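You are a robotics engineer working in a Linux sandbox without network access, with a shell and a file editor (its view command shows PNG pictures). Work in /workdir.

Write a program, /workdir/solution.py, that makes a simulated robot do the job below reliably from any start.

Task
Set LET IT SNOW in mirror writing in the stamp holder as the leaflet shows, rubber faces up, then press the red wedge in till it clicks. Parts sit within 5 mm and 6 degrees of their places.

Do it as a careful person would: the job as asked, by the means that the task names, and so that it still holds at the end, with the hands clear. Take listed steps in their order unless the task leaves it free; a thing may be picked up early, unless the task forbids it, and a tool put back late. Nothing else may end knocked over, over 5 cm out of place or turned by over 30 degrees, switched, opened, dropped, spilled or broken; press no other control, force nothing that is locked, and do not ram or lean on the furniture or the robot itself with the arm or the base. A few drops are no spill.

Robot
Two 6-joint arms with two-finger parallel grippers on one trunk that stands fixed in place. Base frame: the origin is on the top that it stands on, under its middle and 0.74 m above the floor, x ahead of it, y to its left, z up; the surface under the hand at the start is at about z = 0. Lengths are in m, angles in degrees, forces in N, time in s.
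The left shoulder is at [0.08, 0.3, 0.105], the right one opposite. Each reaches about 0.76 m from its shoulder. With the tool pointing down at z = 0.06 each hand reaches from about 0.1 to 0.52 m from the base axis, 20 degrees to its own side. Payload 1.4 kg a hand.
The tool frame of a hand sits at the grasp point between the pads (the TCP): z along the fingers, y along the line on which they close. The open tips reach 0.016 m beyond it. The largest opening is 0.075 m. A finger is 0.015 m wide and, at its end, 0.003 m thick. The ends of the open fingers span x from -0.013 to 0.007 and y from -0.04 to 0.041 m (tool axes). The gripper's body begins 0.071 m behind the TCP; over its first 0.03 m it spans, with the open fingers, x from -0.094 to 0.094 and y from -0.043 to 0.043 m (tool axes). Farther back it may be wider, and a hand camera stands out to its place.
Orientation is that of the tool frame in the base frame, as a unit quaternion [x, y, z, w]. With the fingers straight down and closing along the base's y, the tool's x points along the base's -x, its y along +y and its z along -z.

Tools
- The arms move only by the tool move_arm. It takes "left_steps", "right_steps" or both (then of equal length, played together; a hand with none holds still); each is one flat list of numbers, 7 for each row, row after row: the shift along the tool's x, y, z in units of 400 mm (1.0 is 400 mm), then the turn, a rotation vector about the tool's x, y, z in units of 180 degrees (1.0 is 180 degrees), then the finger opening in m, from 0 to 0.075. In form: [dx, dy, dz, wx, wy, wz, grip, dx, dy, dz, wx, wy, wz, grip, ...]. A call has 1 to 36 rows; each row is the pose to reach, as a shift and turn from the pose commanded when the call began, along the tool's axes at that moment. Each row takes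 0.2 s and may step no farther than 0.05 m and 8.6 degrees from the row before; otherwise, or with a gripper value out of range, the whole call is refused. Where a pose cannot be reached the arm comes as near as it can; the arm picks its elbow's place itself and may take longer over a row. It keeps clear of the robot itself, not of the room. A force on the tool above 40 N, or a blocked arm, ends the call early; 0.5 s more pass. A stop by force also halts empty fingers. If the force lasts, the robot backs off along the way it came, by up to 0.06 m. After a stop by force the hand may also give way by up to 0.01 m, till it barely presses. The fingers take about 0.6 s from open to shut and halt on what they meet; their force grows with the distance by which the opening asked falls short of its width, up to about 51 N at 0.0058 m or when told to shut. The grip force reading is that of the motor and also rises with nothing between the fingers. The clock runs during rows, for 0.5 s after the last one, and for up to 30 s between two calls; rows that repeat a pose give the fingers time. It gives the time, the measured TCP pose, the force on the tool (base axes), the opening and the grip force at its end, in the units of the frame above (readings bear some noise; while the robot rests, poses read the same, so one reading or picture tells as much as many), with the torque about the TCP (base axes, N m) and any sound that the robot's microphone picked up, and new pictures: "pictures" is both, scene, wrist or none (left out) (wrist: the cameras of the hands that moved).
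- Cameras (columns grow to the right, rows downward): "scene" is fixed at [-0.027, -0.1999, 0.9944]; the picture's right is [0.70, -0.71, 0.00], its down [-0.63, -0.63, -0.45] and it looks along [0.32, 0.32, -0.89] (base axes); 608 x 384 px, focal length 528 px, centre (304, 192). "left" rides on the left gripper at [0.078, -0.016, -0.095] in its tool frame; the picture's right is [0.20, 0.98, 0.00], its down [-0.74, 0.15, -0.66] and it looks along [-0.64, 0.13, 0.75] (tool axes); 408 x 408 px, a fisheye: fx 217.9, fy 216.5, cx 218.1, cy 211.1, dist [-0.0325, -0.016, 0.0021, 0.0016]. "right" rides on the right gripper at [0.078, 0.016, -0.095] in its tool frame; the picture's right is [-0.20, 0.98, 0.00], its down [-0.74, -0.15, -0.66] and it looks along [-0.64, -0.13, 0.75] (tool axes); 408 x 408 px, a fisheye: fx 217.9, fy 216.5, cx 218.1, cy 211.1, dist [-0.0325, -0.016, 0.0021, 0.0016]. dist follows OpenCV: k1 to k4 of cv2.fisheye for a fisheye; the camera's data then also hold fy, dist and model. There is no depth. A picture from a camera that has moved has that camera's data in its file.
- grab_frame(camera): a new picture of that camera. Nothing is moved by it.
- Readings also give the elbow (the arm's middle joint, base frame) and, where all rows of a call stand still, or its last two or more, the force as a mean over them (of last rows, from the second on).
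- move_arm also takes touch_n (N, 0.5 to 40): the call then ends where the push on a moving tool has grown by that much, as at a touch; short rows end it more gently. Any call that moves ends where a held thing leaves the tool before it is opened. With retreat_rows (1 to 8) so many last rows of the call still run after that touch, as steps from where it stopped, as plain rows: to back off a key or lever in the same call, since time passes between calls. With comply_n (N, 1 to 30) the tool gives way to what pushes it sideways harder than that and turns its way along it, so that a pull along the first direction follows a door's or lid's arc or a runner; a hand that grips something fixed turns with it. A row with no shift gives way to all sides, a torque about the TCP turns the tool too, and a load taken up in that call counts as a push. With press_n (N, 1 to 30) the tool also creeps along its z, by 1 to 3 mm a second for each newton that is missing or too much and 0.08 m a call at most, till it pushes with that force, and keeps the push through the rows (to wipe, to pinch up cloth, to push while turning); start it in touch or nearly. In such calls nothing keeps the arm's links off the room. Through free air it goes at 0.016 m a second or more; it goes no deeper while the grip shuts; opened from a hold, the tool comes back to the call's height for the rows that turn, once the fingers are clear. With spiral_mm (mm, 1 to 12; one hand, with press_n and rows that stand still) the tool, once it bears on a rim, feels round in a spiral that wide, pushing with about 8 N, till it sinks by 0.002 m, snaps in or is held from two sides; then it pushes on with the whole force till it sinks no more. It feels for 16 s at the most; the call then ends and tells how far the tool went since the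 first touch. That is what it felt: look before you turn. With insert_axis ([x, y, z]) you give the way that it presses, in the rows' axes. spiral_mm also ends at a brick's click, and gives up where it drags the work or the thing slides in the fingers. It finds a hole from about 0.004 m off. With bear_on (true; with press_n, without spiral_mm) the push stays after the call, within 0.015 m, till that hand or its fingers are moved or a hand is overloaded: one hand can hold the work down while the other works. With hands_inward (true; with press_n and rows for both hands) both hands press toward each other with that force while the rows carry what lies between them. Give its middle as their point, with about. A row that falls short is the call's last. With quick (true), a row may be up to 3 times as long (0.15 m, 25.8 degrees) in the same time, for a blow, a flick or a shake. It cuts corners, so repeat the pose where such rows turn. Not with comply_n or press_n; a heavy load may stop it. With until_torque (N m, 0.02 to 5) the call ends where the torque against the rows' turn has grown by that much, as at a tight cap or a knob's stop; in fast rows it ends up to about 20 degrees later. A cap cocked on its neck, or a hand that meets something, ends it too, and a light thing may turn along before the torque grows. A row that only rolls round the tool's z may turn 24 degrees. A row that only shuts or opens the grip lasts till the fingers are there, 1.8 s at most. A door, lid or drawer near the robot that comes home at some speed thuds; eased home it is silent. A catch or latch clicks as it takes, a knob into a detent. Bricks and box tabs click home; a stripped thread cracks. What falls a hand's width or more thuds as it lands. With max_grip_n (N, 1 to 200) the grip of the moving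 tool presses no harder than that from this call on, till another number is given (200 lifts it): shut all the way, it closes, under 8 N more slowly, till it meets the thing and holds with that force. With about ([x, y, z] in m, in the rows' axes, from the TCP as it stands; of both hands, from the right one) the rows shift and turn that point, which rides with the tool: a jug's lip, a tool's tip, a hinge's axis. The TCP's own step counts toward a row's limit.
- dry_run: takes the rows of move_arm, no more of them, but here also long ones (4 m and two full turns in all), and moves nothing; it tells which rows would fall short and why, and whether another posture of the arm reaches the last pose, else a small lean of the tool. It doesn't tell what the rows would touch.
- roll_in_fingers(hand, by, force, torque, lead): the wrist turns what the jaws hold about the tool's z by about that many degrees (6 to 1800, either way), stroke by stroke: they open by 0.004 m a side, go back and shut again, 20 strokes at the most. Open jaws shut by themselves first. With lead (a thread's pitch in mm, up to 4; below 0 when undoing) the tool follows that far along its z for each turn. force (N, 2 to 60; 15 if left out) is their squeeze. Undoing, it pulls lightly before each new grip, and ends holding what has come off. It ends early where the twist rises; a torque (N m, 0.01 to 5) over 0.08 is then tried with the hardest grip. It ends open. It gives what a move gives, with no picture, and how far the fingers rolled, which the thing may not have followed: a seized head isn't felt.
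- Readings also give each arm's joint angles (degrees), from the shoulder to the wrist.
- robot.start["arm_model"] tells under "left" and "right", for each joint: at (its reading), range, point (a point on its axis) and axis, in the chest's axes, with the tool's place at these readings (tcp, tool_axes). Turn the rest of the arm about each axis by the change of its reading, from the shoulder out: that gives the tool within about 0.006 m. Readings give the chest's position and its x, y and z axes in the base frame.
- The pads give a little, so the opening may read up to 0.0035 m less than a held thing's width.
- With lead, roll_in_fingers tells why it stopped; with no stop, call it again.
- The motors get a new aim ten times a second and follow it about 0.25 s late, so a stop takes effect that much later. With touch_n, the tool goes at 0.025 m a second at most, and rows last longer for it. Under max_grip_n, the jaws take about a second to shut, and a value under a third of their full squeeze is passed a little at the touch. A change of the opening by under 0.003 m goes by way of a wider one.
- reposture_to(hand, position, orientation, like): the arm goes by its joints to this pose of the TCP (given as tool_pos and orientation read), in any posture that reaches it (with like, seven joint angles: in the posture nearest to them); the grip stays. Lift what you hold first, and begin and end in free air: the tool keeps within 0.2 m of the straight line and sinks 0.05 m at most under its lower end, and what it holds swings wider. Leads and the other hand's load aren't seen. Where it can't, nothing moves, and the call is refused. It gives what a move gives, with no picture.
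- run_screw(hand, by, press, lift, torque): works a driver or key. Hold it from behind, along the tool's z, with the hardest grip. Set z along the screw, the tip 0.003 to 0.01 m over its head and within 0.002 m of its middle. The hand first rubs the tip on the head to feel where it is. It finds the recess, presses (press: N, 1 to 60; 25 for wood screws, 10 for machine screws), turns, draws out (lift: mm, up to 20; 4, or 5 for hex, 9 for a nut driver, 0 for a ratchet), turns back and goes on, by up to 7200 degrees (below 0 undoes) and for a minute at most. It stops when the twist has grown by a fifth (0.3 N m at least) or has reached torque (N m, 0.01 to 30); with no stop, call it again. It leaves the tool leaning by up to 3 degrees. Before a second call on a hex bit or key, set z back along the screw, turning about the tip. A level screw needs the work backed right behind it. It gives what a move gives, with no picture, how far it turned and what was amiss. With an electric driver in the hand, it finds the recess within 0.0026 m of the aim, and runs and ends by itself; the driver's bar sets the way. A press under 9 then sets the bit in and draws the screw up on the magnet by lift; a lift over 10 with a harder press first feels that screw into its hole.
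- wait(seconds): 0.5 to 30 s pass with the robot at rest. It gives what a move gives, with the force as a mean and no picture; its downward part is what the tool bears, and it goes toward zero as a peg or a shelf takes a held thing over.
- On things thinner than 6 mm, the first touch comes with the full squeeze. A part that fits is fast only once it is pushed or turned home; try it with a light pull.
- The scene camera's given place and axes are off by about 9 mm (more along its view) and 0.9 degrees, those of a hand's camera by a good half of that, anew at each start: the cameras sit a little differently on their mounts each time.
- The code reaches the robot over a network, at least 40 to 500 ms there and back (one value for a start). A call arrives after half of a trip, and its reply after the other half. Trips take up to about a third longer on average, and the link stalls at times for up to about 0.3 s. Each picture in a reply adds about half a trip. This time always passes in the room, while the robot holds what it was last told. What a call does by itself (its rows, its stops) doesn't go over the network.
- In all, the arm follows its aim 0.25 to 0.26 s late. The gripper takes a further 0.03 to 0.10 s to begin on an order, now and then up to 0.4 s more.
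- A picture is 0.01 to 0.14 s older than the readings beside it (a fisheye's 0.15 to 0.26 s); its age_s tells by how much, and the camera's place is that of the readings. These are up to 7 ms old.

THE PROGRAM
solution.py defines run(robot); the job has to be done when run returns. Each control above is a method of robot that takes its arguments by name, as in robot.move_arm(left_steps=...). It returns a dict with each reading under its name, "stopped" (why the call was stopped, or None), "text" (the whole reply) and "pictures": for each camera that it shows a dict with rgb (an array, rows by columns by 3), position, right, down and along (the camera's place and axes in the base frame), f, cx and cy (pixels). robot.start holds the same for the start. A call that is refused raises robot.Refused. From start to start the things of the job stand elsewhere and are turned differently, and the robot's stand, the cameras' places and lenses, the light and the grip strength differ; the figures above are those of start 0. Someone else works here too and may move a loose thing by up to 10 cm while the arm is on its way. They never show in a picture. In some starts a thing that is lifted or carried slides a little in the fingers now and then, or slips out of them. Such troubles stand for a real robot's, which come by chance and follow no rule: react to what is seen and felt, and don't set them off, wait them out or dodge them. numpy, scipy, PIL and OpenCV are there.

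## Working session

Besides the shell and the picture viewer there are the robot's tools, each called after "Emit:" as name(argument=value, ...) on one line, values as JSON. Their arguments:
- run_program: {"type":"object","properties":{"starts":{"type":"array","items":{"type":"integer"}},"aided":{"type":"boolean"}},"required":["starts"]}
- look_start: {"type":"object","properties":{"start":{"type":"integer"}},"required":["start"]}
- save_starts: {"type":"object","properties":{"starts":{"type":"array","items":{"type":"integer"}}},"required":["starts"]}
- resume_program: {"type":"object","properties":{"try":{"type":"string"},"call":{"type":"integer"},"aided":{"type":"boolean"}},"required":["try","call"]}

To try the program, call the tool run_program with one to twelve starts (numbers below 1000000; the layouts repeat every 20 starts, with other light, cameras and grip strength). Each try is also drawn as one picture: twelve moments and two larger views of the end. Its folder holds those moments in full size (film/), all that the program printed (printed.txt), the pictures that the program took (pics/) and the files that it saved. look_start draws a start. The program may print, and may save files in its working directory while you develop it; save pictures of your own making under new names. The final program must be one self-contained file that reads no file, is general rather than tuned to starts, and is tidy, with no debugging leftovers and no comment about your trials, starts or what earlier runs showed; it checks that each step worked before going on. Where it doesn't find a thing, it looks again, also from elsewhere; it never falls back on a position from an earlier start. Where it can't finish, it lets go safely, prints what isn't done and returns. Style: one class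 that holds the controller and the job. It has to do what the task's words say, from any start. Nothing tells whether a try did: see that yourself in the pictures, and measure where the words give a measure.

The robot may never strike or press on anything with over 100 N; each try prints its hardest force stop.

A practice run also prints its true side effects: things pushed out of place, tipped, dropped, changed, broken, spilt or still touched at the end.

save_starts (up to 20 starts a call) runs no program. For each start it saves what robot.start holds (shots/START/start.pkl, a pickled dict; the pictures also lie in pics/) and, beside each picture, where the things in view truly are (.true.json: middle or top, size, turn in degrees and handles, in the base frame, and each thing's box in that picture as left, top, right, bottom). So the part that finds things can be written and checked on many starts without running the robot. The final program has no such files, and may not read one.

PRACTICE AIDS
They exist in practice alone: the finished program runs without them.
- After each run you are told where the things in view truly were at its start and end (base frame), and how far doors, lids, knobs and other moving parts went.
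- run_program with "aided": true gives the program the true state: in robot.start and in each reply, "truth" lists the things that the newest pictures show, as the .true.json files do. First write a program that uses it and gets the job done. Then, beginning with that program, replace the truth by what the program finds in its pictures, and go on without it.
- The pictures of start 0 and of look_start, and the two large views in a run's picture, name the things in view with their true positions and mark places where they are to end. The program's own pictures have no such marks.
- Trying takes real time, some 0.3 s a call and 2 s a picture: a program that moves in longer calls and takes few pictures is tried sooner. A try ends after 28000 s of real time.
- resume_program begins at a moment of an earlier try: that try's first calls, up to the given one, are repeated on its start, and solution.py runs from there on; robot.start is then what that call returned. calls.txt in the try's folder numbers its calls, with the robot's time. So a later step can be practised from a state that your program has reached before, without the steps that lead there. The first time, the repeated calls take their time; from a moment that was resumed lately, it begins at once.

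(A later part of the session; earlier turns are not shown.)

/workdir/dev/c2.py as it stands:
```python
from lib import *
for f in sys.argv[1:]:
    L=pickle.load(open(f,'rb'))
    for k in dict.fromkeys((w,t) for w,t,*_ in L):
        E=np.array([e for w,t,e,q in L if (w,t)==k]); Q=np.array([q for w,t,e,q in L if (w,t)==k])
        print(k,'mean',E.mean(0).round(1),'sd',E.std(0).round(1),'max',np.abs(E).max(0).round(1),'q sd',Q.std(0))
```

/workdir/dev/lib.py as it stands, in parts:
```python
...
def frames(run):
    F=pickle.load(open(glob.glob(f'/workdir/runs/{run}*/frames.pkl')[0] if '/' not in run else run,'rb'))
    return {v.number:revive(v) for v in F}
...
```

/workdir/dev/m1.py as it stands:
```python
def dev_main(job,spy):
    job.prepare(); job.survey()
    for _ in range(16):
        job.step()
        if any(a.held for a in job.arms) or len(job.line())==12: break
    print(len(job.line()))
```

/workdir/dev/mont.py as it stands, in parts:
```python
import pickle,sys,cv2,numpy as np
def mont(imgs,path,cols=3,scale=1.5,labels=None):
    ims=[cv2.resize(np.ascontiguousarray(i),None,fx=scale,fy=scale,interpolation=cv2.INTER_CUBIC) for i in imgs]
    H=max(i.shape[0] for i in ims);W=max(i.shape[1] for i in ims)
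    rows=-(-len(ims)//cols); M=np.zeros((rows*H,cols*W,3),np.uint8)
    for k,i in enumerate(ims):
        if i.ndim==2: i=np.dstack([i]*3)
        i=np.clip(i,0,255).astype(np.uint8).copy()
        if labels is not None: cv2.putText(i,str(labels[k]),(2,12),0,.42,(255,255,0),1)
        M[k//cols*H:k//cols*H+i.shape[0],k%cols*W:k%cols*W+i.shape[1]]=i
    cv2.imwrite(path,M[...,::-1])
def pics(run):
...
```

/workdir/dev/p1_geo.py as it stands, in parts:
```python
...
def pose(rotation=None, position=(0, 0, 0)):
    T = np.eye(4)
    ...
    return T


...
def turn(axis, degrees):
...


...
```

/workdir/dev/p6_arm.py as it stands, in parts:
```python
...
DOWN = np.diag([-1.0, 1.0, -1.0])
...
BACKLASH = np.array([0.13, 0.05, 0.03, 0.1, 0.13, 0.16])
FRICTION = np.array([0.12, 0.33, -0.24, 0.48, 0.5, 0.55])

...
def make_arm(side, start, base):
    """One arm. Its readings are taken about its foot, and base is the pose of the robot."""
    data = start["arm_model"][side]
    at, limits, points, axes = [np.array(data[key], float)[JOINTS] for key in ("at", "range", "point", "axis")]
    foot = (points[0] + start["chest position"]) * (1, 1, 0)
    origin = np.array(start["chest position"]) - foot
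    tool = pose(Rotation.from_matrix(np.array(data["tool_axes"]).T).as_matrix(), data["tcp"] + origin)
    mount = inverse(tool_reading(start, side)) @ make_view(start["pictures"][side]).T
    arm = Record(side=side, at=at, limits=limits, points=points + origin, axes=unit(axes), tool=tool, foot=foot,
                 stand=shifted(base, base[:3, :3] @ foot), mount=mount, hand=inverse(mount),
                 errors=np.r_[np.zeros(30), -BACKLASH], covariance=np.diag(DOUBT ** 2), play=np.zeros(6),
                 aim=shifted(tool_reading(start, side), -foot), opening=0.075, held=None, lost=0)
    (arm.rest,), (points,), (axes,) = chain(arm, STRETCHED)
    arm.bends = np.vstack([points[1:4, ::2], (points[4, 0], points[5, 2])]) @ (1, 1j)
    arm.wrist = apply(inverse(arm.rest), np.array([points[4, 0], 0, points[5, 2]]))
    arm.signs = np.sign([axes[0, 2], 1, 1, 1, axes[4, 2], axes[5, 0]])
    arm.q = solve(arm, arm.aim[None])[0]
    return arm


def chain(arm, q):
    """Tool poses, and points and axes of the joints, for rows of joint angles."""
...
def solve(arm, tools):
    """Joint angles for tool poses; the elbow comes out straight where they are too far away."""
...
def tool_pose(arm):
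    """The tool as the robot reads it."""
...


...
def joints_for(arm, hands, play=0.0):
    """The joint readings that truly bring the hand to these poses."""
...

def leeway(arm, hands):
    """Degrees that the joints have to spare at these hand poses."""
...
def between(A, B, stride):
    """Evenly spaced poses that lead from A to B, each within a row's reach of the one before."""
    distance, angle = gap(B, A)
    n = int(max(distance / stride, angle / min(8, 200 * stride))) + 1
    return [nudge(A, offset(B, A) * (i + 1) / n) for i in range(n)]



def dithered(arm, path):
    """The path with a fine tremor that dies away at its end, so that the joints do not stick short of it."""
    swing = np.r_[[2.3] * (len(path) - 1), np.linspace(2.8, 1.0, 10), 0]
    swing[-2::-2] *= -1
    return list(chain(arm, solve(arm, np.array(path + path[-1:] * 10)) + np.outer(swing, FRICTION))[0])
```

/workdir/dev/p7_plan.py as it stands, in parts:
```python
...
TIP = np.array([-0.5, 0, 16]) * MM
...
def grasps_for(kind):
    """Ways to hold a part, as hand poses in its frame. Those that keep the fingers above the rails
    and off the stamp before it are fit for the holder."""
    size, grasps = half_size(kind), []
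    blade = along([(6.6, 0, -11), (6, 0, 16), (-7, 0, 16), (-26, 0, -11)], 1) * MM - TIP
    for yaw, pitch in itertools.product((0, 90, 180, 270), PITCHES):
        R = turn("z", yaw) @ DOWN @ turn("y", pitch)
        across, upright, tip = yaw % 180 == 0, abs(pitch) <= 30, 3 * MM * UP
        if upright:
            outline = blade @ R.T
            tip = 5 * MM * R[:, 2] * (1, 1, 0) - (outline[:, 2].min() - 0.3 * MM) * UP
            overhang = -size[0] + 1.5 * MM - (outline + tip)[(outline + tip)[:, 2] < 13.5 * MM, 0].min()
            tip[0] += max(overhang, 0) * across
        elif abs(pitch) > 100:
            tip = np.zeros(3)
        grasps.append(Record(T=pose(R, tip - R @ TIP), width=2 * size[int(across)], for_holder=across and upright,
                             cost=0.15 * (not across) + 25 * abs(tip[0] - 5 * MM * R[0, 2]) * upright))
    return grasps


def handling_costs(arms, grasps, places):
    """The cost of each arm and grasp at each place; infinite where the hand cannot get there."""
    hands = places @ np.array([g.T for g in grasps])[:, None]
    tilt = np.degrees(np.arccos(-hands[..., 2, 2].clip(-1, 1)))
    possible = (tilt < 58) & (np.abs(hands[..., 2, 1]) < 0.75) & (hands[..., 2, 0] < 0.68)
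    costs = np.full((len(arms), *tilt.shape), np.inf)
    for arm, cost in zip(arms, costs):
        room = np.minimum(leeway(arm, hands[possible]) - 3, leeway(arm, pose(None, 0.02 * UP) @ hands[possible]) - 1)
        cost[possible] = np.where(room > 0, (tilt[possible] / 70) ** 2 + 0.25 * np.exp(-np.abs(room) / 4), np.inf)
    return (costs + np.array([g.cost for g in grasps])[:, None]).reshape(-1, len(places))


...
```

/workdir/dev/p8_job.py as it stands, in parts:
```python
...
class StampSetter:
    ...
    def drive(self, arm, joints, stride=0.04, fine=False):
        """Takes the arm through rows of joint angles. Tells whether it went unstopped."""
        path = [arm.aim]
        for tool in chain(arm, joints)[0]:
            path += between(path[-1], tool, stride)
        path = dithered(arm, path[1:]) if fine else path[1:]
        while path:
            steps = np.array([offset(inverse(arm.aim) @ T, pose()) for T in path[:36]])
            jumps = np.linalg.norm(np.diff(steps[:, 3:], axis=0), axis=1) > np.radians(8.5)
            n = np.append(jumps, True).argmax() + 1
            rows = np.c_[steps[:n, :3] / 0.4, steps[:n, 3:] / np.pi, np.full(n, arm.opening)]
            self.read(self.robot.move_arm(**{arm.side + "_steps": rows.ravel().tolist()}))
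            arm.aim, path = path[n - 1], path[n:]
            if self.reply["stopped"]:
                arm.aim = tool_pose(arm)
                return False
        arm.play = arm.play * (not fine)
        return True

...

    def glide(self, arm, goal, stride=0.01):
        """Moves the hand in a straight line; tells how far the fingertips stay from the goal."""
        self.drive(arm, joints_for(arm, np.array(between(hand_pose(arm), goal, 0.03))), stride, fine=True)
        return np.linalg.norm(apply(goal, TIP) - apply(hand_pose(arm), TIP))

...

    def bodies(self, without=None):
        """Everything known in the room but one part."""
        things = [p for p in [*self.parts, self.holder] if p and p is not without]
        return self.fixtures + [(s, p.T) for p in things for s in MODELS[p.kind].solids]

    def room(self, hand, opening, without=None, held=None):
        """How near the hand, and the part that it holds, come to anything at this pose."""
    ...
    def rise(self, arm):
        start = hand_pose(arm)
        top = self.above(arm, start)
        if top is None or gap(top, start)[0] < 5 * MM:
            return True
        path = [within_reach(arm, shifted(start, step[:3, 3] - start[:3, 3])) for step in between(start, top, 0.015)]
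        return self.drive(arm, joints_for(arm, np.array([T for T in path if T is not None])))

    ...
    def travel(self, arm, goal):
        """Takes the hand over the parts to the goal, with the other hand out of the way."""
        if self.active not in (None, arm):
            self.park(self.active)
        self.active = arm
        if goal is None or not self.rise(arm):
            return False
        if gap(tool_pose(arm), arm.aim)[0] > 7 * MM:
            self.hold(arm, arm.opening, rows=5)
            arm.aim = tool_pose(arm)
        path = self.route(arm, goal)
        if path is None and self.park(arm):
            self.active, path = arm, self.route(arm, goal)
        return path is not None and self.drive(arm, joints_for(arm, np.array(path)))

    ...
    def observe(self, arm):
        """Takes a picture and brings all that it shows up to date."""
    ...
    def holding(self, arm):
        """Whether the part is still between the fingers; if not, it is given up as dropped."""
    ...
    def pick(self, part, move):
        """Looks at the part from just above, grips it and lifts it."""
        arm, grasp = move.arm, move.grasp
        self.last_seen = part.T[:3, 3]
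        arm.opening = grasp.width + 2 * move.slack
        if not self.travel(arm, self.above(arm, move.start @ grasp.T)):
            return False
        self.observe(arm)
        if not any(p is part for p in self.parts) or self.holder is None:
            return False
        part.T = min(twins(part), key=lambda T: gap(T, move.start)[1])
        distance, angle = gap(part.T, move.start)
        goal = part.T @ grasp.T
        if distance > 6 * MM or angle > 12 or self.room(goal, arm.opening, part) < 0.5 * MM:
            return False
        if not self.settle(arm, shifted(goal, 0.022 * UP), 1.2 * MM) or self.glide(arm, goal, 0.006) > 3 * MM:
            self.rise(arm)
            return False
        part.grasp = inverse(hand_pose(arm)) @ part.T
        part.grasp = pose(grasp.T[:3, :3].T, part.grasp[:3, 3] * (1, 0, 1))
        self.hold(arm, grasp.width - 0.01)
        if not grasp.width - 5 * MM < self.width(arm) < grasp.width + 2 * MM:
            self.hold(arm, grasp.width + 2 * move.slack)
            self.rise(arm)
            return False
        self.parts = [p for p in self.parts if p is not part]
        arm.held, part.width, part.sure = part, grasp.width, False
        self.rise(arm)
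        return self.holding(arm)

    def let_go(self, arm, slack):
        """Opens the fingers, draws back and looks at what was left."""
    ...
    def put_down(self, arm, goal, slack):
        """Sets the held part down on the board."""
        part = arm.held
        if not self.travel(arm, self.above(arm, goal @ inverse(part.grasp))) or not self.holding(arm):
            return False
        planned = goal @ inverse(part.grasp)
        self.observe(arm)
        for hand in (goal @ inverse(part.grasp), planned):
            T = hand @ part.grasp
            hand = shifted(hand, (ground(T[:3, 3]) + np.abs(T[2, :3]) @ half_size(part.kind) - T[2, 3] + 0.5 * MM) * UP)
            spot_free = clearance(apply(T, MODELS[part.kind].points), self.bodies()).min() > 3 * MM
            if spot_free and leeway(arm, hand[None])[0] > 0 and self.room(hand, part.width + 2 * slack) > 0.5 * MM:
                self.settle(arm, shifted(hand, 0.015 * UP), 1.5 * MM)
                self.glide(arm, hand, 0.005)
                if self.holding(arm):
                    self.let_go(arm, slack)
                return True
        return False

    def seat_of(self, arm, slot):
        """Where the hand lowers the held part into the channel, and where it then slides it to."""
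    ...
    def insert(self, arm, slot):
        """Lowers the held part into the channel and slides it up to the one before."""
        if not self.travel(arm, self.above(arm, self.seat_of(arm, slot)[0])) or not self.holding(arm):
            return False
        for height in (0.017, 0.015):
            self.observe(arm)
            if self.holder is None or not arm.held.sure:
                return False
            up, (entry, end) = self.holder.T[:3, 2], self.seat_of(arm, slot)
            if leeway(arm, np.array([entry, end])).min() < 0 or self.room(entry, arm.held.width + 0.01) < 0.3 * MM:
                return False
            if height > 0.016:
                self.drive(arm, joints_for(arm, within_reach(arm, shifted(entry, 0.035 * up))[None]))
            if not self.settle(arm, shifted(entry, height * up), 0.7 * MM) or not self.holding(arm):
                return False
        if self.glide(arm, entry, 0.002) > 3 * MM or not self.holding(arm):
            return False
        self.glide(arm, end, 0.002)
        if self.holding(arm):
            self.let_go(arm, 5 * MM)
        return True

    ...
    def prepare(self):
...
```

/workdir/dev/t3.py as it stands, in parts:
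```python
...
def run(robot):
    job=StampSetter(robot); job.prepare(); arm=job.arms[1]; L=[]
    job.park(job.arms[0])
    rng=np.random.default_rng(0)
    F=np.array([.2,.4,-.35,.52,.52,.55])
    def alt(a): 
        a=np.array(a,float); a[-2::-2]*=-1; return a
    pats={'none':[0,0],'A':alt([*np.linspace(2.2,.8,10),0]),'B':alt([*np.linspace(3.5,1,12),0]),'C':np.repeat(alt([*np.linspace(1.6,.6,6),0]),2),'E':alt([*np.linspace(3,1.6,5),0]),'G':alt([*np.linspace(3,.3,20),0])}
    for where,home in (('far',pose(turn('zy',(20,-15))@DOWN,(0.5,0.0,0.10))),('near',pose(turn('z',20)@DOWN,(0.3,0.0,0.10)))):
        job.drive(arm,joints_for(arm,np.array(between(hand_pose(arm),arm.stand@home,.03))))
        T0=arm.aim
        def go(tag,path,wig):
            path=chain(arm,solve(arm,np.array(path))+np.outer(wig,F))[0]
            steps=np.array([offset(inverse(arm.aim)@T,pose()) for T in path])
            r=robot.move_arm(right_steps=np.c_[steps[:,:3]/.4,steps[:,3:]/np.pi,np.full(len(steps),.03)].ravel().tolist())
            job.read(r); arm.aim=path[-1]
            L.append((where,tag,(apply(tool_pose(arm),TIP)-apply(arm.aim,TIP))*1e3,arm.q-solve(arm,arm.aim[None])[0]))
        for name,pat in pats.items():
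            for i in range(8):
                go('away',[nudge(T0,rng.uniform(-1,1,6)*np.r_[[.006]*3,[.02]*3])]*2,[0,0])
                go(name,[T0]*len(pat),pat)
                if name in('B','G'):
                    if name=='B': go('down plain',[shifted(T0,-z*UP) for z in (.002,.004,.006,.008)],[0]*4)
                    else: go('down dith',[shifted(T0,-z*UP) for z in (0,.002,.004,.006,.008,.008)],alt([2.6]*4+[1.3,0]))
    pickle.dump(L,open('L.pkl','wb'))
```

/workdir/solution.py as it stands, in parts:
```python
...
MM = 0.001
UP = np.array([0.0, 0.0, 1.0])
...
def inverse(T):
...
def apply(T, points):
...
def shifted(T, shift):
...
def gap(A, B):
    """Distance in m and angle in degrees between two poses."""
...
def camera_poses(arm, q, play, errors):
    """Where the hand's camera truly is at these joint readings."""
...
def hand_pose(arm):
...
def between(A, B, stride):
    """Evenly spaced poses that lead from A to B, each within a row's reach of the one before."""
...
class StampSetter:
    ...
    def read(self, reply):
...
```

```bash
cd /workdir/dev; python c2.py ../runs/015*/L.pkl
```

```text
('far', 'away') mean [ 0.1  0.2 -0.2] sd [2.7 1.  2.3] max [6.2 2.4 3.9] q sd [0.09 1.68 3.23 1.99 0.4  0.47]
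('far', 'none') mean [0.7 0.  0.5] sd [2.7 1.6 2.3] max [3.9 2.6 2.8] q sd [0.11 0.93 1.94 1.13 0.28 0.36]
('far', 'A') mean [-0.2 -0.  -0.1] sd [2.7 0.8 2.2] max [4.9 1.6 3.3] q sd [0.06 0.95 2.29 0.75 0.14 0.09]
('far', 'B') mean [0.4 0.2 0.4] sd [1.8 0.3 2. ] max [2.5 0.8 3.2] q sd [0.05 0.97 1.94 1.   0.06 0.08]
('far', 'down plain') mean [-2.5  0.3 -2.6] sd [0.5 0.4 0.4] max [3.2 0.9 3.2] q sd [0.06 0.49 0.95 0.58 0.05 0.09]
('far', 'C') mean [0.3 0.2 0.8] sd [1.5 0.4 2.2] max [2.2 0.6 3.6] q sd [0.04 0.86 1.69 1.08 0.08 0.07]
('far', 'E') mean [-0.9  0.7 -0.6] sd [2.5 0.6 2.1] max [3.7 1.9 3.2] q sd [0.07 0.83 1.98 0.72 0.1  0.12]
('far', 'G') mean [1.1 0.6 1.6] sd [1.6 0.2 1.7] max [2.9 1.  3.4] q sd [0.04 0.8  1.6  0.73 0.07 0.05]
('far', 'down dith') mean [-1.4  0.8 -0.6] sd [0.5 0.2 1.3] max [2.1 1.2 2.3] q sd [0.04 0.67 1.19 0.75 0.08 0.07]
('near', 'away') mean [0.4 1.  0.4] sd [1.  1.1 0.9] max [2.1 3.3 2.7] q sd [0.13 0.24 0.27 0.38 0.43 0.47]
('near', 'none') mean [0.7 0.7 0.2] sd [1.2 0.9 0.6] max [2.2 1.8 1.4] q sd [0.08 0.23 0.16 0.26 0.28 0.36]
('near', 'A') mean [0.2 0.6 0.7] sd [0.5 0.4 0.3] max [0.9 1.  1.2] q sd [0.1  0.11 0.15 0.1  0.1  0.04]
('near', 'B') mean [0.2 1.1 0.6] sd [0.3 0.4 0.4] max [0.8 1.5 1.4] q sd [0.07 0.05 0.1  0.08 0.04 0.07]
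('near', 'down plain') mean [-1.2  0.9  2.2] sd [0.5 0.4 0.5] max [2.3 1.5 3. ] q sd [0.06 0.08 0.14 0.1  0.08 0.08]
('near', 'C') mean [-0.4  1.1 -0.1] sd [0.3 0.3 0.4] max [0.9 1.5 0.9] q sd [0.05 0.04 0.13 0.08 0.1  0.07]
('near', 'E') mean [0.2 1.2 0.6] sd [0.6 0.4 0.5] max [1.1 1.9 1.4] q sd [0.06 0.09 0.16 0.14 0.07 0.08]
('near', 'G') mean [-0.1  1.2  0.7] sd [0.2 0.4 0.4] max [0.3 1.6 1.3] q sd [0.05 0.09 0.07 0.06 0.07 0.1 ]
('near', 'down dith') mean [-1.2  1.1  0.7] sd [0.2 0.2 0.4] max [1.5 1.3 1.7] q sd [0.06 0.07 0.11 0.12 0.05 0.07]
```

```bash
cd /workdir/dev; cat > c3.py <<'EOF'
from lib import *
s=pickle.load(open(glob.glob('/workdir/shots/2/start.pkl')[0],'rb'))
job=StampSetter(Record(start=s)); job.prepare(); arm=job.arms[1]
print(arm.limits.T, arm.bends)
for home in (pose(turn('zy',(20,-15))@DOWN,(0.5,0.0,0.10)),pose(turn('z',20)@DOWN,(0.3,0.0,0.10))):
    print(joints_for(arm,(arm.stand@home)[None]),home[:3,2])
F=frames('014_start2'); v=F[10]; print(joints_for(arm,(v.T@v.hand)[None]), (v.T@v.hand)[:3,3]-arm.stand[:3,3])
L=pickle.load(open('../runs/015_start2/L.pkl','rb'))
for w,t,e,q in L[:16]+L[32:50]: print(w,t,e.round(1),q.round(1))
EOF
python c3.py
```

```text
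[[-148.  -88.    2.  -88.    2. -118.]
 [ 173.  118.  175.   88.  178.  118.]] [0.02+0.11j 0.02+0.37j 0.27+0.43j 0.34+0.43j]
[[  1.74  61.01  16.95  87.04  90.45 -18.32]] [ 0.26 -0.   -0.97]
[[  2.53  15.42  92.72  71.86  90.   -17.47]] [ 0.  0. -1.]
[[ 58.05  41.99  52.29  67.54  79.19 -29.58]] [-0.42  0.24  0.1 ]
far away [-2.3  0.5 -2.9] [-0.2 -1.5  3.6 -1.5 -0.6  0.4]
far none [-1.6 -2.6 -1.9] [-0.1  0.2 -0.   0.4  0.3 -0.6]
far away [-1.1 -2.4 -1.2] [-0.1 -0.9  2.1 -0.8  0.3 -0.7]
far none [-3.1  0.4 -2.7] [-0.1 -0.7  1.9 -0.4 -0.4  0.7]
far away [3.  2.  1.7] [-0.1 -2.7  5.  -3.4 -0.7  0.3]
far none [-3.2 -1.8 -2.8] [-0.2  0.3  0.1  0.7  0.  -0.2]
far away [-3.3  0.1 -2.7] [-0.2  0.   0.4  0.4 -0.7  0.1]
far none [ 2.4 -1.2  2.1] [-0.1  0.7 -1.8  0.4  0.1 -0.2]
far away [ 1.9 -1.4 -0. ] [-0.  -1.1  2.4 -1.7  0.4  0.3]
far none [1.7 0.9 2.5] [-0.   1.3 -3.3  1.4 -0.4 -0.2]
far away [-2.   0.1 -2.6] [ 0.  -1.3  3.3 -1.3 -0.  -0.4]
far none [2.3 1.1 2.1] [ 0.  -1.5  2.5 -1.9 -0.3 -0.2]
far away [-2.6  1.1 -3.2] [-0.  -3.4  7.5 -3.5 -0.5 -0.6]
far none [3.  2.  2.2] [ 0.2  0.3 -1.1 -0.1 -0.   0.2]
far away [-3.8 -1.  -3.2] [-0.1  0.1  0.6  0.4  0.3  0.6]
far none [3.9 1.3 2.8] [-0.1 -1.4  2.1 -2.  -0.6  0.2]
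far away [-2.4 -0.8 -2.9] [-0.  -0.1  0.9  0.  -0.  -0.7]
far B [-2.5 -0.2 -2.1] [-0.   0.6 -0.9  1.  -0.1  0. ]
far down plain [-2.7  0.2 -2.2] [ 0.   0.1  0.2  0.5 -0.1  0. ]
far away [ 3.3 -0.   2.7] [-0.  -1.5  2.5 -2.   0.   0.4]
far B [0.9 0.4 0.8] [ 0.  -1.3  2.5 -1.6  0.   0.2]
far down plain [-2.8  0.5 -2.7] [ 0.   0.3 -0.1  0.7 -0.1  0.1]
far away [4.  1.1 3.1] [-0.  -0.4  0.1 -0.9 -0.5 -0.7]
far B [ 0.8  0.  -1.1] [-0.   0.3 -0.3 -0.1 -0.1 -0.1]
far down plain [-2.3 -0.5 -2.7] [-0.1  1.8 -3.   2.3 -0.1 -0.1]
far away [2.5 1.1 2.3] [-0.  -3.3  6.1 -3.8 -0.4 -0.5]
far B [2.1 0.3 3.2] [ 0.   1.3 -3.3  1.3  0.1  0.2]
far down plain [-3.2  0.3 -2.1] [ 0.   0.8 -1.1  1.3 -0.   0.2]
far away [ 0.8  0.6 -2.3] [ 0.1  0.5 -0.5  0.1  0.1 -0.3]
far B [-0.   0.4  2. ] [ 0.  -1.   1.6 -0.9  0.   0.1]
far down plain [-3.1  0.8 -3.2] [ 0.1  0.8 -1.   1.2 -0.  -0.1]
far away [2.  2.4 1.7] [ 0.1 -2.1  3.8 -2.5 -0.3  0.5]
far B [ 2.2 -0.1  2.5] [-0.  -0.3  0.  -0.5 -0.1 -0. ]
far down plain [-2.  -0.2 -3.1] [-0.   0.5 -0.2  0.6 -0.1  0. ]
```

```bash
cd /workdir/dev; python - <<'EOF'
s=open('t3.py').read()
a=s.index("    pats="); b=s.index("        job.drive")
s=s[:a]+"""    pats={'none':[0,0],'A':alt([*np.linspace(2.2,.8,10),0]),'B':alt([*np.linspace(3.5,1,12),0]),'C':np.repeat(alt([*np.linspace(2,.7,6),0]),2),'G':alt([*np.linspace(3.6,1.8,16),0])}
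    for where,q in (('q52',[58,42,52,67,79,-30]),('q35',[5,52,35,72,90,0])):
        home=inverse(arm.stand)@camera_poses(arm,np.array([q],float),0,arm.errors)[0]@arm.hand
"""+s[b:]
s=s.replace("between(hand_pose(arm),arm.stand@home,.03)))","between(hand_pose(arm),arm.stand@home,.04)))")
s=s.replace("        for name,pat in pats.items():","""        for a in np.r_[np.arange(.5,4.1,.5),np.arange(3.5,-4.1,-.5)]: go('stair%d'%(len(L)%1),[T0]*2,[a,a])
        for name,pat in pats.items():""")
open('t3.py','w').write(s)
EOF
cat p[0-9]_*.py t3.py > ../solution.py
cat >> c2.py <<'EOF'
    for W in ('q52','q35'): print(np.array([q for w,t,e,q in L if w==W and t=='stair0']).T.round(1))
EOF
```

```text
(no output)
```

Emit:
run_program(starts=[2], aided=true)

```text
start 2: the program ran to its end; ended at 524 s after 243 calls; force stops 0; side effects: none; picture: runs/016_start2/film.png
truly, at the start (base frame, m): stamp holder middle [0.31, 0.02, 0.021], turned -90.0 degrees; letter w stamp middle [0.437, -0.081, 0.024], turned -109.0 degrees; letter o stamp middle [0.484, -0.168, 0.024], turned -144.0 degrees; letter n stamp middle [0.44, -0.025, 0.024], turned -95.0 degrees; letter s stamp middle [0.254, 0.023, 0.024], turned 96.0 degrees; snowflake stamp middle [0.347, 0.21, 0.024], turned 99.0 degrees; letter t stamp middle [0.451, 0.148, 0.024], turned -32.0 degrees; letter i stamp middle [0.342, -0.289, 0.024], turned 22.0 degrees; snowflake stamp middle [0.509, 0.129, 0.024], turned -108.0 degrees; letter t stamp middle [0.46, -0.225, 0.024], turned 14.0 degrees; letter e stamp middle [0.33, 0.276, 0.024], turned 91.0 degrees; letter l stamp middle [0.493, -0.269, 0.024], turned 124.0 degrees; locking wedge middle [0.269, -0.238, 0.025], turned -86.0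 degrees; letter h stamp middle [0.465, 0.23, 0.024], turned -90.0 degrees; letter a stamp middle [0.395, 0.02, 0.024], turned -90.0 degrees; blue project board middle [0.37, 0.02, 0.009], turned -90.0 degrees
truly, at the end (base frame, m): stamp holder middle [0.31, 0.02, 0.021], turned -90.0 degrees; letter w stamp middle [0.437, -0.081, 0.024], turned -109.0 degrees; letter o stamp middle [0.484, -0.168, 0.024], turned -144.0 degrees; letter n stamp middle [0.44, -0.025, 0.024], turned -95.0 degrees; letter s stamp middle [0.254, 0.023, 0.024], turned 96.0 degrees; snowflake stamp middle [0.347, 0.21, 0.024], turned 99.0 degrees; letter t stamp middle [0.451, 0.148, 0.024], turned -32.0 degrees; letter i stamp middle [0.342, -0.289, 0.024], turned 22.0 degrees; snowflake stamp middle [0.509, 0.129, 0.024], turned -108.0 degrees; letter t stamp middle [0.46, -0.225, 0.024], turned 14.0 degrees; letter e stamp middle [0.33, 0.276, 0.024], turned 91.0 degrees; letter l stamp middle [0.493, -0.269, 0.024], turned 124.0 degrees; locking wedge middle [0.269, -0.238, 0.025], turned -86.0 degrees; greeting stamp leaflet middle [0.637, 0.02, 0.133], turned -90.0 degrees; letter a stamp middle [0.395, 0.02, 0.024], turned -90.0 degrees; blue project board middle [0.37, 0.02, 0.009], turned -90.0 degrees
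```

```bash
cd /workdir/dev; python c2.py ../runs/016*/L.pkl
```

```text
('q52', 'stair0') mean [ 0.3 -0.7 -0.2] sd [0.8 1.7 2.5] max [2.6 3.3 4.4] q sd [0.1  0.4  0.51 0.51 0.37 0.47]
('q52', 'away') mean [ 0.4 -0.4  1. ] sd [1.2 1.9 2.3] max [2.2 3.6 3.9] q sd [0.11 0.39 0.4  0.58 0.37 0.51]
('q52', 'none') mean [-0.1 -0.2 -0.4] sd [1.1 1.6 1.9] max [1.9 2.4 3. ] q sd [0.06 0.32 0.54 0.62 0.15 0.27]
('q52', 'A') mean [-0.1 -1.4  0.2] sd [0.9 0.8 0.9] max [1.5 2.4 2. ] q sd [0.08 0.09 0.19 0.21 0.05 0.17]
('q52', 'B') mean [ 0.2 -1.2  0.9] sd [0.7 1.  1.6] max [1.4 3.1 3.3] q sd [0.06 0.14 0.35 0.15 0.11 0.06]
('q52', 'down plain') mean [-0.9 -2.5 -0.6] sd [0.4 0.7 0.8] max [1.3 3.5 1.8] q sd [0.06 0.12 0.27 0.18 0.05 0.08]
('q52', 'C') mean [ 0.5 -0.   1.3] sd [0.6 1.3 1.2] max [1.7 2.7 2.6] q sd [0.07 0.15 0.43 0.18 0.1  0.08]
('q52', 'G') mean [-0.2 -1.   0.9] sd [0.4 1.  1.2] max [1.  2.1 3.3] q sd [0.06 0.16 0.37 0.18 0.06 0.06]
('q52', 'down dith') mean [-0.7 -2.5 -0.5] sd [0.6 0.7 1.2] max [1.6 3.2 2.2] q sd [0.07 0.15 0.42 0.26 0.05 0.1 ]
('q35', 'stair0') mean [-1.3 -0.3 -0.8] sd [1.7 1.2 1.9] max [3.2 2.1 3.3] q sd [0.06 0.32 0.69 0.42 0.38 0.46]
('q35', 'away') mean [ 0.3 -0.5  1.3] sd [2.1 1.3 2.3] max [4.  2.8 4.3] q sd [0.07 0.7  1.22 1.03 0.41 0.44]
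('q35', 'none') mean [-2.9 -0.5 -1.7] sd [1.5 0.7 0.9] max [4.1 1.9 2.5] q sd [0.05 0.35 0.66 0.6  0.24 0.25]
('q35', 'A') mean [-1.  -0.8  0.3] sd [1.3 0.6 1.6] max [3.7 2.  2.8] q sd [0.06 0.25 0.62 0.3  0.12 0.17]
('q35', 'B') mean [-0.8 -0.4  0.3] sd [1.9 0.5 2.2] max [3.4 1.  3.1] q sd [0.06 0.24 0.69 0.17 0.08 0.1 ]
('q35', 'down plain') mean [-3.1 -0.9 -2.4] sd [0.5 0.3 0.5] max [4.  1.3 2.9] q sd [0.05 0.17 0.36 0.21 0.07 0.12]
('q35', 'C') mean [-1.5 -1.1 -0.4] sd [1.4 0.2 2. ] max [3.4 1.3 3.3] q sd [0.02 0.32 0.75 0.42 0.05 0.03]
('q35', 'G') mean [-1.2 -0.5  0.3] sd [1.6 0.4 1.1] max [2.9 1.3 2.4] q sd [0.06 0.34 0.7  0.27 0.07 0.09]
('q35', 'down dith') mean [-1.8 -0.6 -0.1] sd [0.9 0.5 1.3] max [3.2 1.5 2.7] q sd [0.06 0.24 0.57 0.33 0.05 0.07]
[[-0.1  0.  -0.2  0.  -0.1 -0.  -0.1 -0.1  0.  -0.1 -0.  -0.   0.1 -0.   0.1  0.2  0.1  0.   0.1 -0.2  0.  -0.1  0.  -0.1]
 [ 0.1 -0.1 -0.3  0.  -0.5 -0.5 -0.7 -0.4  0.1  0.1  0.5  0.2  0.6  0.6  0.7  0.2  0.5  0.7  0.5  0.4  0.1  0.5  0.2  0.4]
 [-1.  -0.5 -0.1 -0.6  0.5  0.5  0.9  0.3 -0.7 -0.  -1.  -0.1 -0.5 -0.5 -0.6 -0.1 -1.  -1.1 -0.4 -0.1  0.2 -0.5  0.1 -0.4]
 [ 0.1  0.  -0.2  0.1 -0.6 -0.6 -0.8 -0.5  0.2  0.4  0.8  0.5  0.8  0.8  1.   0.5  0.8  1.1  0.7  0.6  0.3  0.7  0.3  0.5]
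 [ 0.1  0.  -0.3 -0.3 -0.6 -0.3 -0.5 -0.3 -0.   0.1  0.3  0.4  0.7  0.2  0.4  0.8  0.6  0.4  0.5  0.1  0.4  0.2  0.4  0.3]
 [ 0.2 -0.  -0.3 -0.5 -0.7 -0.4 -0.8 -0.5 -0.3 -0.   0.2  0.5  0.8  0.5  0.5  0.8  0.5  0.6  0.6  0.3  0.6  0.4  0.5  0.2]]
[[ 0.  -0.  -0.   0.1  0.1 -0.1 -0.1 -0.  -0.1  0.   0.   0.1  0.   0.1  0.1 -0.  -0.1 -0.1 -0.1 -0.  -0.  -0.1 -0.1 -0.1]
 [ 0.2  0.4 -0.1 -0.2  0.1 -0.4  0.5  0.   0.3  0.7  0.3  0.7 -0.   0.5  0.   0.4 -0.4  0.1  0.4  0.3  0.5  0.4  0.4 -0.5]
 [-0.5 -1.4  0.5  0.2 -0.8  0.6 -1.4 -0.2 -0.3 -1.2 -0.1 -0.8  0.6 -0.5  0.3 -0.4  1.   0.3 -0.8 -0.6 -0.5 -0.4 -0.3  1.3]
 [ 0.2  0.6  0.2 -0.2  0.1 -0.4  0.4 -0.   0.4  1.   0.6  0.9  0.2  0.8  0.4  0.8 -0.   0.4  0.8  0.8  1.   0.9  0.9 -0.2]
 [-0.5 -0.6 -0.5 -0.3 -0.3 -0.6 -0.4 -0.3 -0.1  0.1  0.3  0.4  0.4  0.5  0.5  0.4  0.5  0.3  0.3  0.5  0.3  0.3  0.3  0.1]
 [-0.1 -0.5 -0.3 -0.6 -0.5 -0.8 -0.6 -0.4 -0.2  0.1  0.4  0.6  0.5  0.8  0.5  0.3  0.5  0.4  0.4  0.5  0.4  0.3  0.5  0.4]]
```

```bash
cd /workdir/dev; python - <<'EOF'
s=open('p6_arm.py').read()
s=s.replace("opening=0.075, held=None","trim=np.zeros(3), opening=0.075, held=None")
s=s.replace("FRICTION = np.array([0.12, 0.33, -0.24, 0.48, 0.5, 0.55])","FRICTION = np.array([0.2, 0.0, 0.0, 0.0, 0.52, 0.55])")
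a=s.index("def dithered")
s=s[:a]+'''def tremor(arm, tool):
    """Poses of a fine sideways tremor that dies away, after which the joints do not stick short of their aim."""
    swing = np.r_[np.linspace(3.0, 1.0, 10), 0] * (-1) ** np.arange(11)
    return list(chain(arm, solve(arm, tool[None]) + np.outer(swing, FRICTION))[0])
'''
s=s.replace("angle / min(8, 200 * stride))) + 1","angle / 8)) + 1")
open('p6_arm.py','w').write(s)
s=open('p7_plan.py').read()
s=s.replace("leeway(arm, pose(None, 0.02 * UP) @ hands[possible]) - 1)","leeway(arm, pose(None, 0.028 * UP) @ hands[possible]))")
s=s.replace("- 0.3 * MM) * UP","- 1.5 * MM) * UP")
open('p7_plan.py','w').write(s)
s=open('p8_job.py').read()
s=s.replace("        path = dithered(arm, path[1:]) if fine else path[1:]\n","        path = path[1:] + (tremor(arm, path[-1]) if fine else [])\n")
a=s.index("    def glide("); b=s.index("    def bodies(")
s=s[:a]+'''    def glide(self, arm, goal, stride=0.004, fine=False):
        """Moves the hand in a straight line; tells by how much the fingertips miss the goal."""
        self.drive(arm, joints_for(arm, shifted(goal, arm.trim)[None]), stride, fine)
        return apply(goal, TIP) - apply(hand_pose(arm), TIP)

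    def settle(self, arm, goal, tolerance):
        """Comes down on a goal in free air until the lag of the joints on that way is made up.
        The tolerance is in mm along the hand's own axes."""
        for _ in range(5):
            self.glide(arm, shifted(goal, 0.012 * UP), 0.015, fine=True)
            miss = self.glide(arm, goal)
            size = np.linalg.norm(miss @ goal[:3, :3] / tolerance) / MM
            if size < 1 or self.reply["stopped"] or np.linalg.norm(arm.trim + miss) > 0.015:
                break
            arm.trim = arm.trim + 0.85 * miss
        return size < 2

'''+s[b:]
s=s.replace("joints_for(arm, np.array([T for T in path if T is not None])))","joints_for(arm, pose(None, arm.trim) @ [T for T in path if T is not None]))")
s=s.replace('''        if gap(tool_pose(arm), arm.aim)[0] > 7 * MM:''','''        arm.trim = np.zeros(3)
        if gap(tool_pose(arm), arm.aim)[0] > 9 * MM:''')
s=s.replace('''        if not self.settle(arm, shifted(goal, 0.022 * UP), 1.2 * MM) or self.glide(arm, goal, 0.006) > 3 * MM:
''','''        if not self.settle(arm, shifted(goal, 0.016 * UP), (1.5, 1.5, 1.2)) or np.linalg.norm(self.glide(arm, goal)) > 3.5 * MM:
''')
s=s.replace('''                self.settle(arm, shifted(hand, 0.015 * UP), 1.5 * MM)
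                self.glide(arm, hand, 0.005)
''','''                self.settle(arm, shifted(hand, 0.008 * UP), (3, 3, 1.5))
                self.glide(arm, hand)
''')
a=s.index("        for height in (0.017, 0.015):"); b=s.index("        if self.holding(arm):\n            self.let_go(arm, 5 * MM)")
s=s[:a]+'''        for n in range(6):
            self.observe(arm)
            if self.holder is None or not arm.held.sure:
                return False
            up, (entry, end) = self.holder.T[:3, 2], self.seat_of(arm, slot)
            if leeway(arm, np.array([entry, end])).min() < 0 or self.room(entry, arm.held.width + 0.01) < 0.3 * MM:
                return False
            hover, tolerance = shifted(entry, 0.0155 * up), (1.5, 0.7, 1.5)
            if n and np.linalg.norm((apply(hover, TIP) - apply(hand_pose(arm), TIP)) @ hover[:3, :3] / tolerance) < 1.2 * MM:
                if self.glide(arm, shifted(entry, 0.007 * up), 0.002) @ up > -2.5 * MM:
                    break
            if not self.settle(arm, hover, tolerance) or not self.holding(arm):
                return False
        else:
            return False
        if self.glide(arm, entry, 0.002) @ up < -3 * MM or not self.holding(arm):
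            return False
        self.glide(arm, end, 0.002)
'''+s[b:]
open('p8_job.py','w').write(s)
EOF
cat p[0-9]_*.py t2.py m1.py > ../solution.py
```

```text
(no output)
```

Emit:
run_program(starts=[2], aided=true)

```text
start 2: the program ran to its end; ended at 270 s after 94 calls; force stops 0; side effects: type o is still touched; picture: runs/017_start2/film.png
truly, at the start (base frame, m): stamp holder middle [0.31, 0.02, 0.021], turned -90.0 degrees; letter w stamp middle [0.437, -0.081, 0.024], turned -109.0 degrees; letter o stamp middle [0.484, -0.168, 0.024], turned -144.0 degrees; letter n stamp middle [0.44, -0.025, 0.024], turned -95.0 degrees; letter s stamp middle [0.254, 0.023, 0.024], turned 96.0 degrees; snowflake stamp middle [0.347, 0.21, 0.024], turned 99.0 degrees; letter t stamp middle [0.451, 0.148, 0.024], turned -32.0 degrees; letter i stamp middle [0.342, -0.289, 0.024], turned 22.0 degrees; snowflake stamp middle [0.509, 0.129, 0.024], turned -108.0 degrees; letter t stamp middle [0.46, -0.225, 0.024], turned 14.0 degrees; letter e stamp middle [0.33, 0.276, 0.024], turned 91.0 degrees; letter l stamp middle [0.493, -0.269, 0.024], turned 124.0 degrees; locking wedge middle [0.269, -0.238, 0.025], turned -86.0 degrees; letter h stamp middle [0.465, 0.23, 0.024], turned -90.0 degrees; letter a stamp middle [0.395, 0.02, 0.024], turned -90.0 degrees; blue project board middle [0.37, 0.02, 0.009], turned -90.0 degrees
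truly, at the end (base frame, m): stamp holder middle [0.31, 0.02, 0.021], turned -90.0 degrees; letter w stamp middle [0.31, 0.13, 0.036], turned -90.0 degrees; letter o stamp middle [0.312, 0.107, 0.054], turned -90.0 degrees; letter n stamp middle [0.44, -0.025, 0.024], turned -95.0 degrees; letter s stamp middle [0.254, 0.023, 0.024], turned 96.0 degrees; snowflake stamp middle [0.347, 0.21, 0.024], turned 99.0 degrees; letter t stamp middle [0.451, 0.148, 0.024], turned -32.0 degrees; letter i stamp middle [0.342, -0.289, 0.024], turned 22.0 degrees; snowflake stamp middle [0.509, 0.129, 0.024], turned -108.0 degrees; letter t stamp middle [0.46, -0.225, 0.024], turned 14.0 degrees; letter e stamp middle [0.33, 0.276, 0.024], turned 91.0 degrees; letter l stamp middle [0.493, -0.269, 0.024], turned 125.0 degrees; blue project board middle [0.37, 0.02, 0.009], turned -90.0 degrees; letter a stamp middle [0.395, 0.02, 0.024], turned -90.0 degrees; letter h stamp middle [0.465, 0.23, 0.024], turned -90.0 degrees; greeting stamp leaflet middle [0.637, 0.02, 0.133], turned -90.0 degrees
1
t 269.9 calls 94 pics 17 cpu 46
```

```bash
cd /workdir/runs/017_start2; sed -n '/<survey/,$p' log.txt | grep -v "^ *<\?travel\|observe\|^ *glide\|^ *plan" | cut -c1-170 | head -70
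```

```text
<survey None 31.5s 
        known E*HA*TSIOTNWw? | 
        TRUE holder [ -0. -60.  21.] 0.0
step
 <plan move(right c1.48 w24 slot0 to[-110.  -60.]) 0.0s 
 pick W@[100.7  67.1  24. ]/-19/up1.00 move(right c1.48 w24 slot0 to[-110.  -60.])
      #19 t78.5 r rows18 F[0. 1. 1.] w36.0 g0 
      #20 t80.1 r rows3 F[ 1.  0. -0.] w36.0 g0 
      view9 call#20 located1 surprise 4.1 -2.9 -1.0 -0.4 0.0 1.4 after 0.1 -0.1 0.1 -0.1 0.0 0.0
        known E*HA*TSIOTNWw? | holder e[ 0.2 -0.1  0.5] 0.1 tilt0
        TRUE holder [ -0. -60.  21.] 0.0
      #21 t85.5 r rows12 F[-3. -1. -0.] w36.0 g0 
  <glide [-0.7 -0.4 -1.3] 0.0s miss 0.7 0.4 1.3 0.0 0.0 -0.2
      #22 t87.3 r rows4 F[-0. -1.  1.] w36.0 g0 
  <glide [-1.5  1.5 -3.2] 0.0s miss 1.4 -1.4 3.3 -0.5 -0.2 -0.2
      #23 t90.7 r rows12 F[-1.  0.  1.] w36.0 g0 
  <glide [ 1.3 -3.1  1.3] 0.0s miss -1.2 3.0 -1.3 0.3 0.2 -0.2
      #24 t92.5 r rows4 F[0. 0. 1.] w36.0 g0 
  <glide [-0.2  0.2 -1.1] 0.0s miss 0.2 -0.1 1.1 -0.2 -0.1 -0.2
      #25 t94.5 r rows5 F[-1.  0.  1.] w36.0 g0 
  <glide [-0.6  0.6 -0. ] 0.0s miss 0.6 -0.5 0.1 -0.4 -0.1 -0.2
      #26 t96.1 r rows2 F[-2. -2.  1.] w23.0 g45 
      #27 t98.0 r rows4 F[ 1.  0. -1.] w23.0 g44 
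 <pick True 1.9s 
 insert right 0
      #28 t99.2 r rows1 F[-2. -0. -1.] w23.0 g45 
      #29 t102.0 r rows9 F[-3. -3. -1.] w23.0 g45 
      #30 t103.7 r rows3 F[-2. -3. -2.] w23.0 g45 
      view10 call#30 located1 surprise 0.8 -0.4 0.7 -0.3 -0.1 -0.8 after 0.0 0.1 0.1 -0.1 0.0 -0.1
        known E*HA*TSIOTNw? | holder e[1.2 0.1 0.9] -0.0 tilt0 ; HELD sure1 W e[0.6 0.3 0.9] 0.3 tilt1
        TRUE holder [ -0. -60.  21.] 0.0
      #31 t109.4 r rows13 F[-1. -1. -0.] w23.0 g45 
  <glide [-0.4 -0.7 -0.7] 0.0s miss 0.3 0.8 0.7 -0.1 -0.1 -0.1
      #32 t111.2 r rows4 F[1. 2. 0.] w23.0 g44 
  <glide [-2.7  0.9  0.2] 0.0s miss 2.5 -0.8 -0.1 -0.4 -0.7 -0.0
      #33 t114.6 r rows12 F[-0. -1. -0.] w23.0 g44 
  <glide [ 3.1 -1.7 -1.5] 0.0s miss -3.0 1.6 1.4 0.2 0.4 -0.0
      #34 t116.4 r rows4 F[1. 1. 1.] w23.0 g45 
  <glide [ 0.1  0.2 -2.6] 0.0s miss -0.2 -0.1 2.7 -0.4 -0.4 -0.0
      #35 t119.9 r rows12 F[1. 2. 2.] w23.0 g45 
  <glide [ 2.4 -1.4  1.4] 0.0s miss -2.4 1.4 -1.4 0.1 0.1 -0.1
      #36 t121.8 r rows4 F[1. 2. 0.] w23.0 g45 
  <glide [-0.8  0.1  3.9] 0.0s miss 0.7 -0.1 -3.9 -0.4 -0.7 -0.2
      #37 t125.7 r rows13 F[ 1.  1. -1.] w23.0 g45 
  <glide [ 2.1 -1.  -0.9] 0.0s miss -2.2 1.0 0.9 -0.1 -0.0 -0.1
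      #38 t127.5 r rows4 F[1. 2. 1.] w23.0 g44 
  <glide [ 0.8 -0.4 -1.6] 0.0s miss -0.9 0.5 1.7 -0.4 -0.5 -0.1
      #39 t130.9 r rows12 F[0. 1. 0.] w23.0 g44 
  <glide [ 3.3 -2.2  0.2] 0.0s miss -3.2 2.1 -0.2 0.2 0.2 -0.2
      #40 t132.8 r rows4 F[ 1.  1. -0.] w23.0 g45 
  <glide [ 0.4 -0.6 -0.8] 0.0s miss -0.6 0.6 0.9 -0.3 -0.5 -0.3
      #41 t134.5 r rows3 F[1. 2. 0.] w23.0 g45 
      view11 call#41 located1 surprise 0.1 0.8 -0.5 -0.0 0.3 -0.2 after 0.0 0.2 0.1 0.0 0.1 -0.1
        known E*HA*TSIOTNw? | holder e[1.4 0.  0.9] -0.0 tilt0 ; HELD sure1 W e[ 1.9 -0.1  0.5] 0.5 tilt3
        TRUE holder [ -0. -60.  21.] 0.0 W[-106.    2.   32.]-1/3
      #42 t139.7 r rows12 F[-1. -2. -2.] w23.0 g45 
  <glide [ 2.6 -1.5  0.8] 0.0s miss -2.6 1.4 -0.8 0.2 0.1 -0.1
      #43 t141.5 r rows4 F[1. 1. 0.] w23.0 g45 
  <glide [ 0.3  0.1 -0.6] 0.0s miss -0.4 -0.0 0.7 -0.2 -0.5 -0.0
      #44 t143.2 r rows3 F[1. 2. 0.] w23.0 g45 
      view12 call#44 located1 surprise 1.2 1.3 -1.6 0.0 0.1 -0.2 after 0.1 0.2 0.1 0.0 0.1 -0.0
        known E*HA*TSIOTNw? | holder e[1.6 0.  0.9] -0.0 tilt0 ; HELD sure1 W e[ 1.8 -0.4  1.2] 0.7 tilt4
        TRUE holder [ -0. -60.  21.] 0.0 W[-105.    2.   30.]-1/4
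      #45 t148.6 r rows12 F[ 0.  1. -1.] w23.0 g45 
  <glide [ 2.3 -0.2  1.1] 0.0s miss -2.3 0.2 -1.1 0.0 0.0 -0.0
      #46 t150.4 r rows4 F[2. 2. 1.] w23.0 g45 
  <glide [-0.1  1.1  0.8] 0.0s miss -0.1 -1.1 -0.7 -0.3 -0.6 -0.1
      #47 t153.8 r rows12 F[1. 2. 0.] w23.0 g45 
  <glide [ 1.4 -1.8  0.1] 0.0s miss -1.4 1.7 -0.1 0.1 0.0 -0.2
      #48 t155.7 r rows4 F[3. 3. 0.] w23.0 g45 
```

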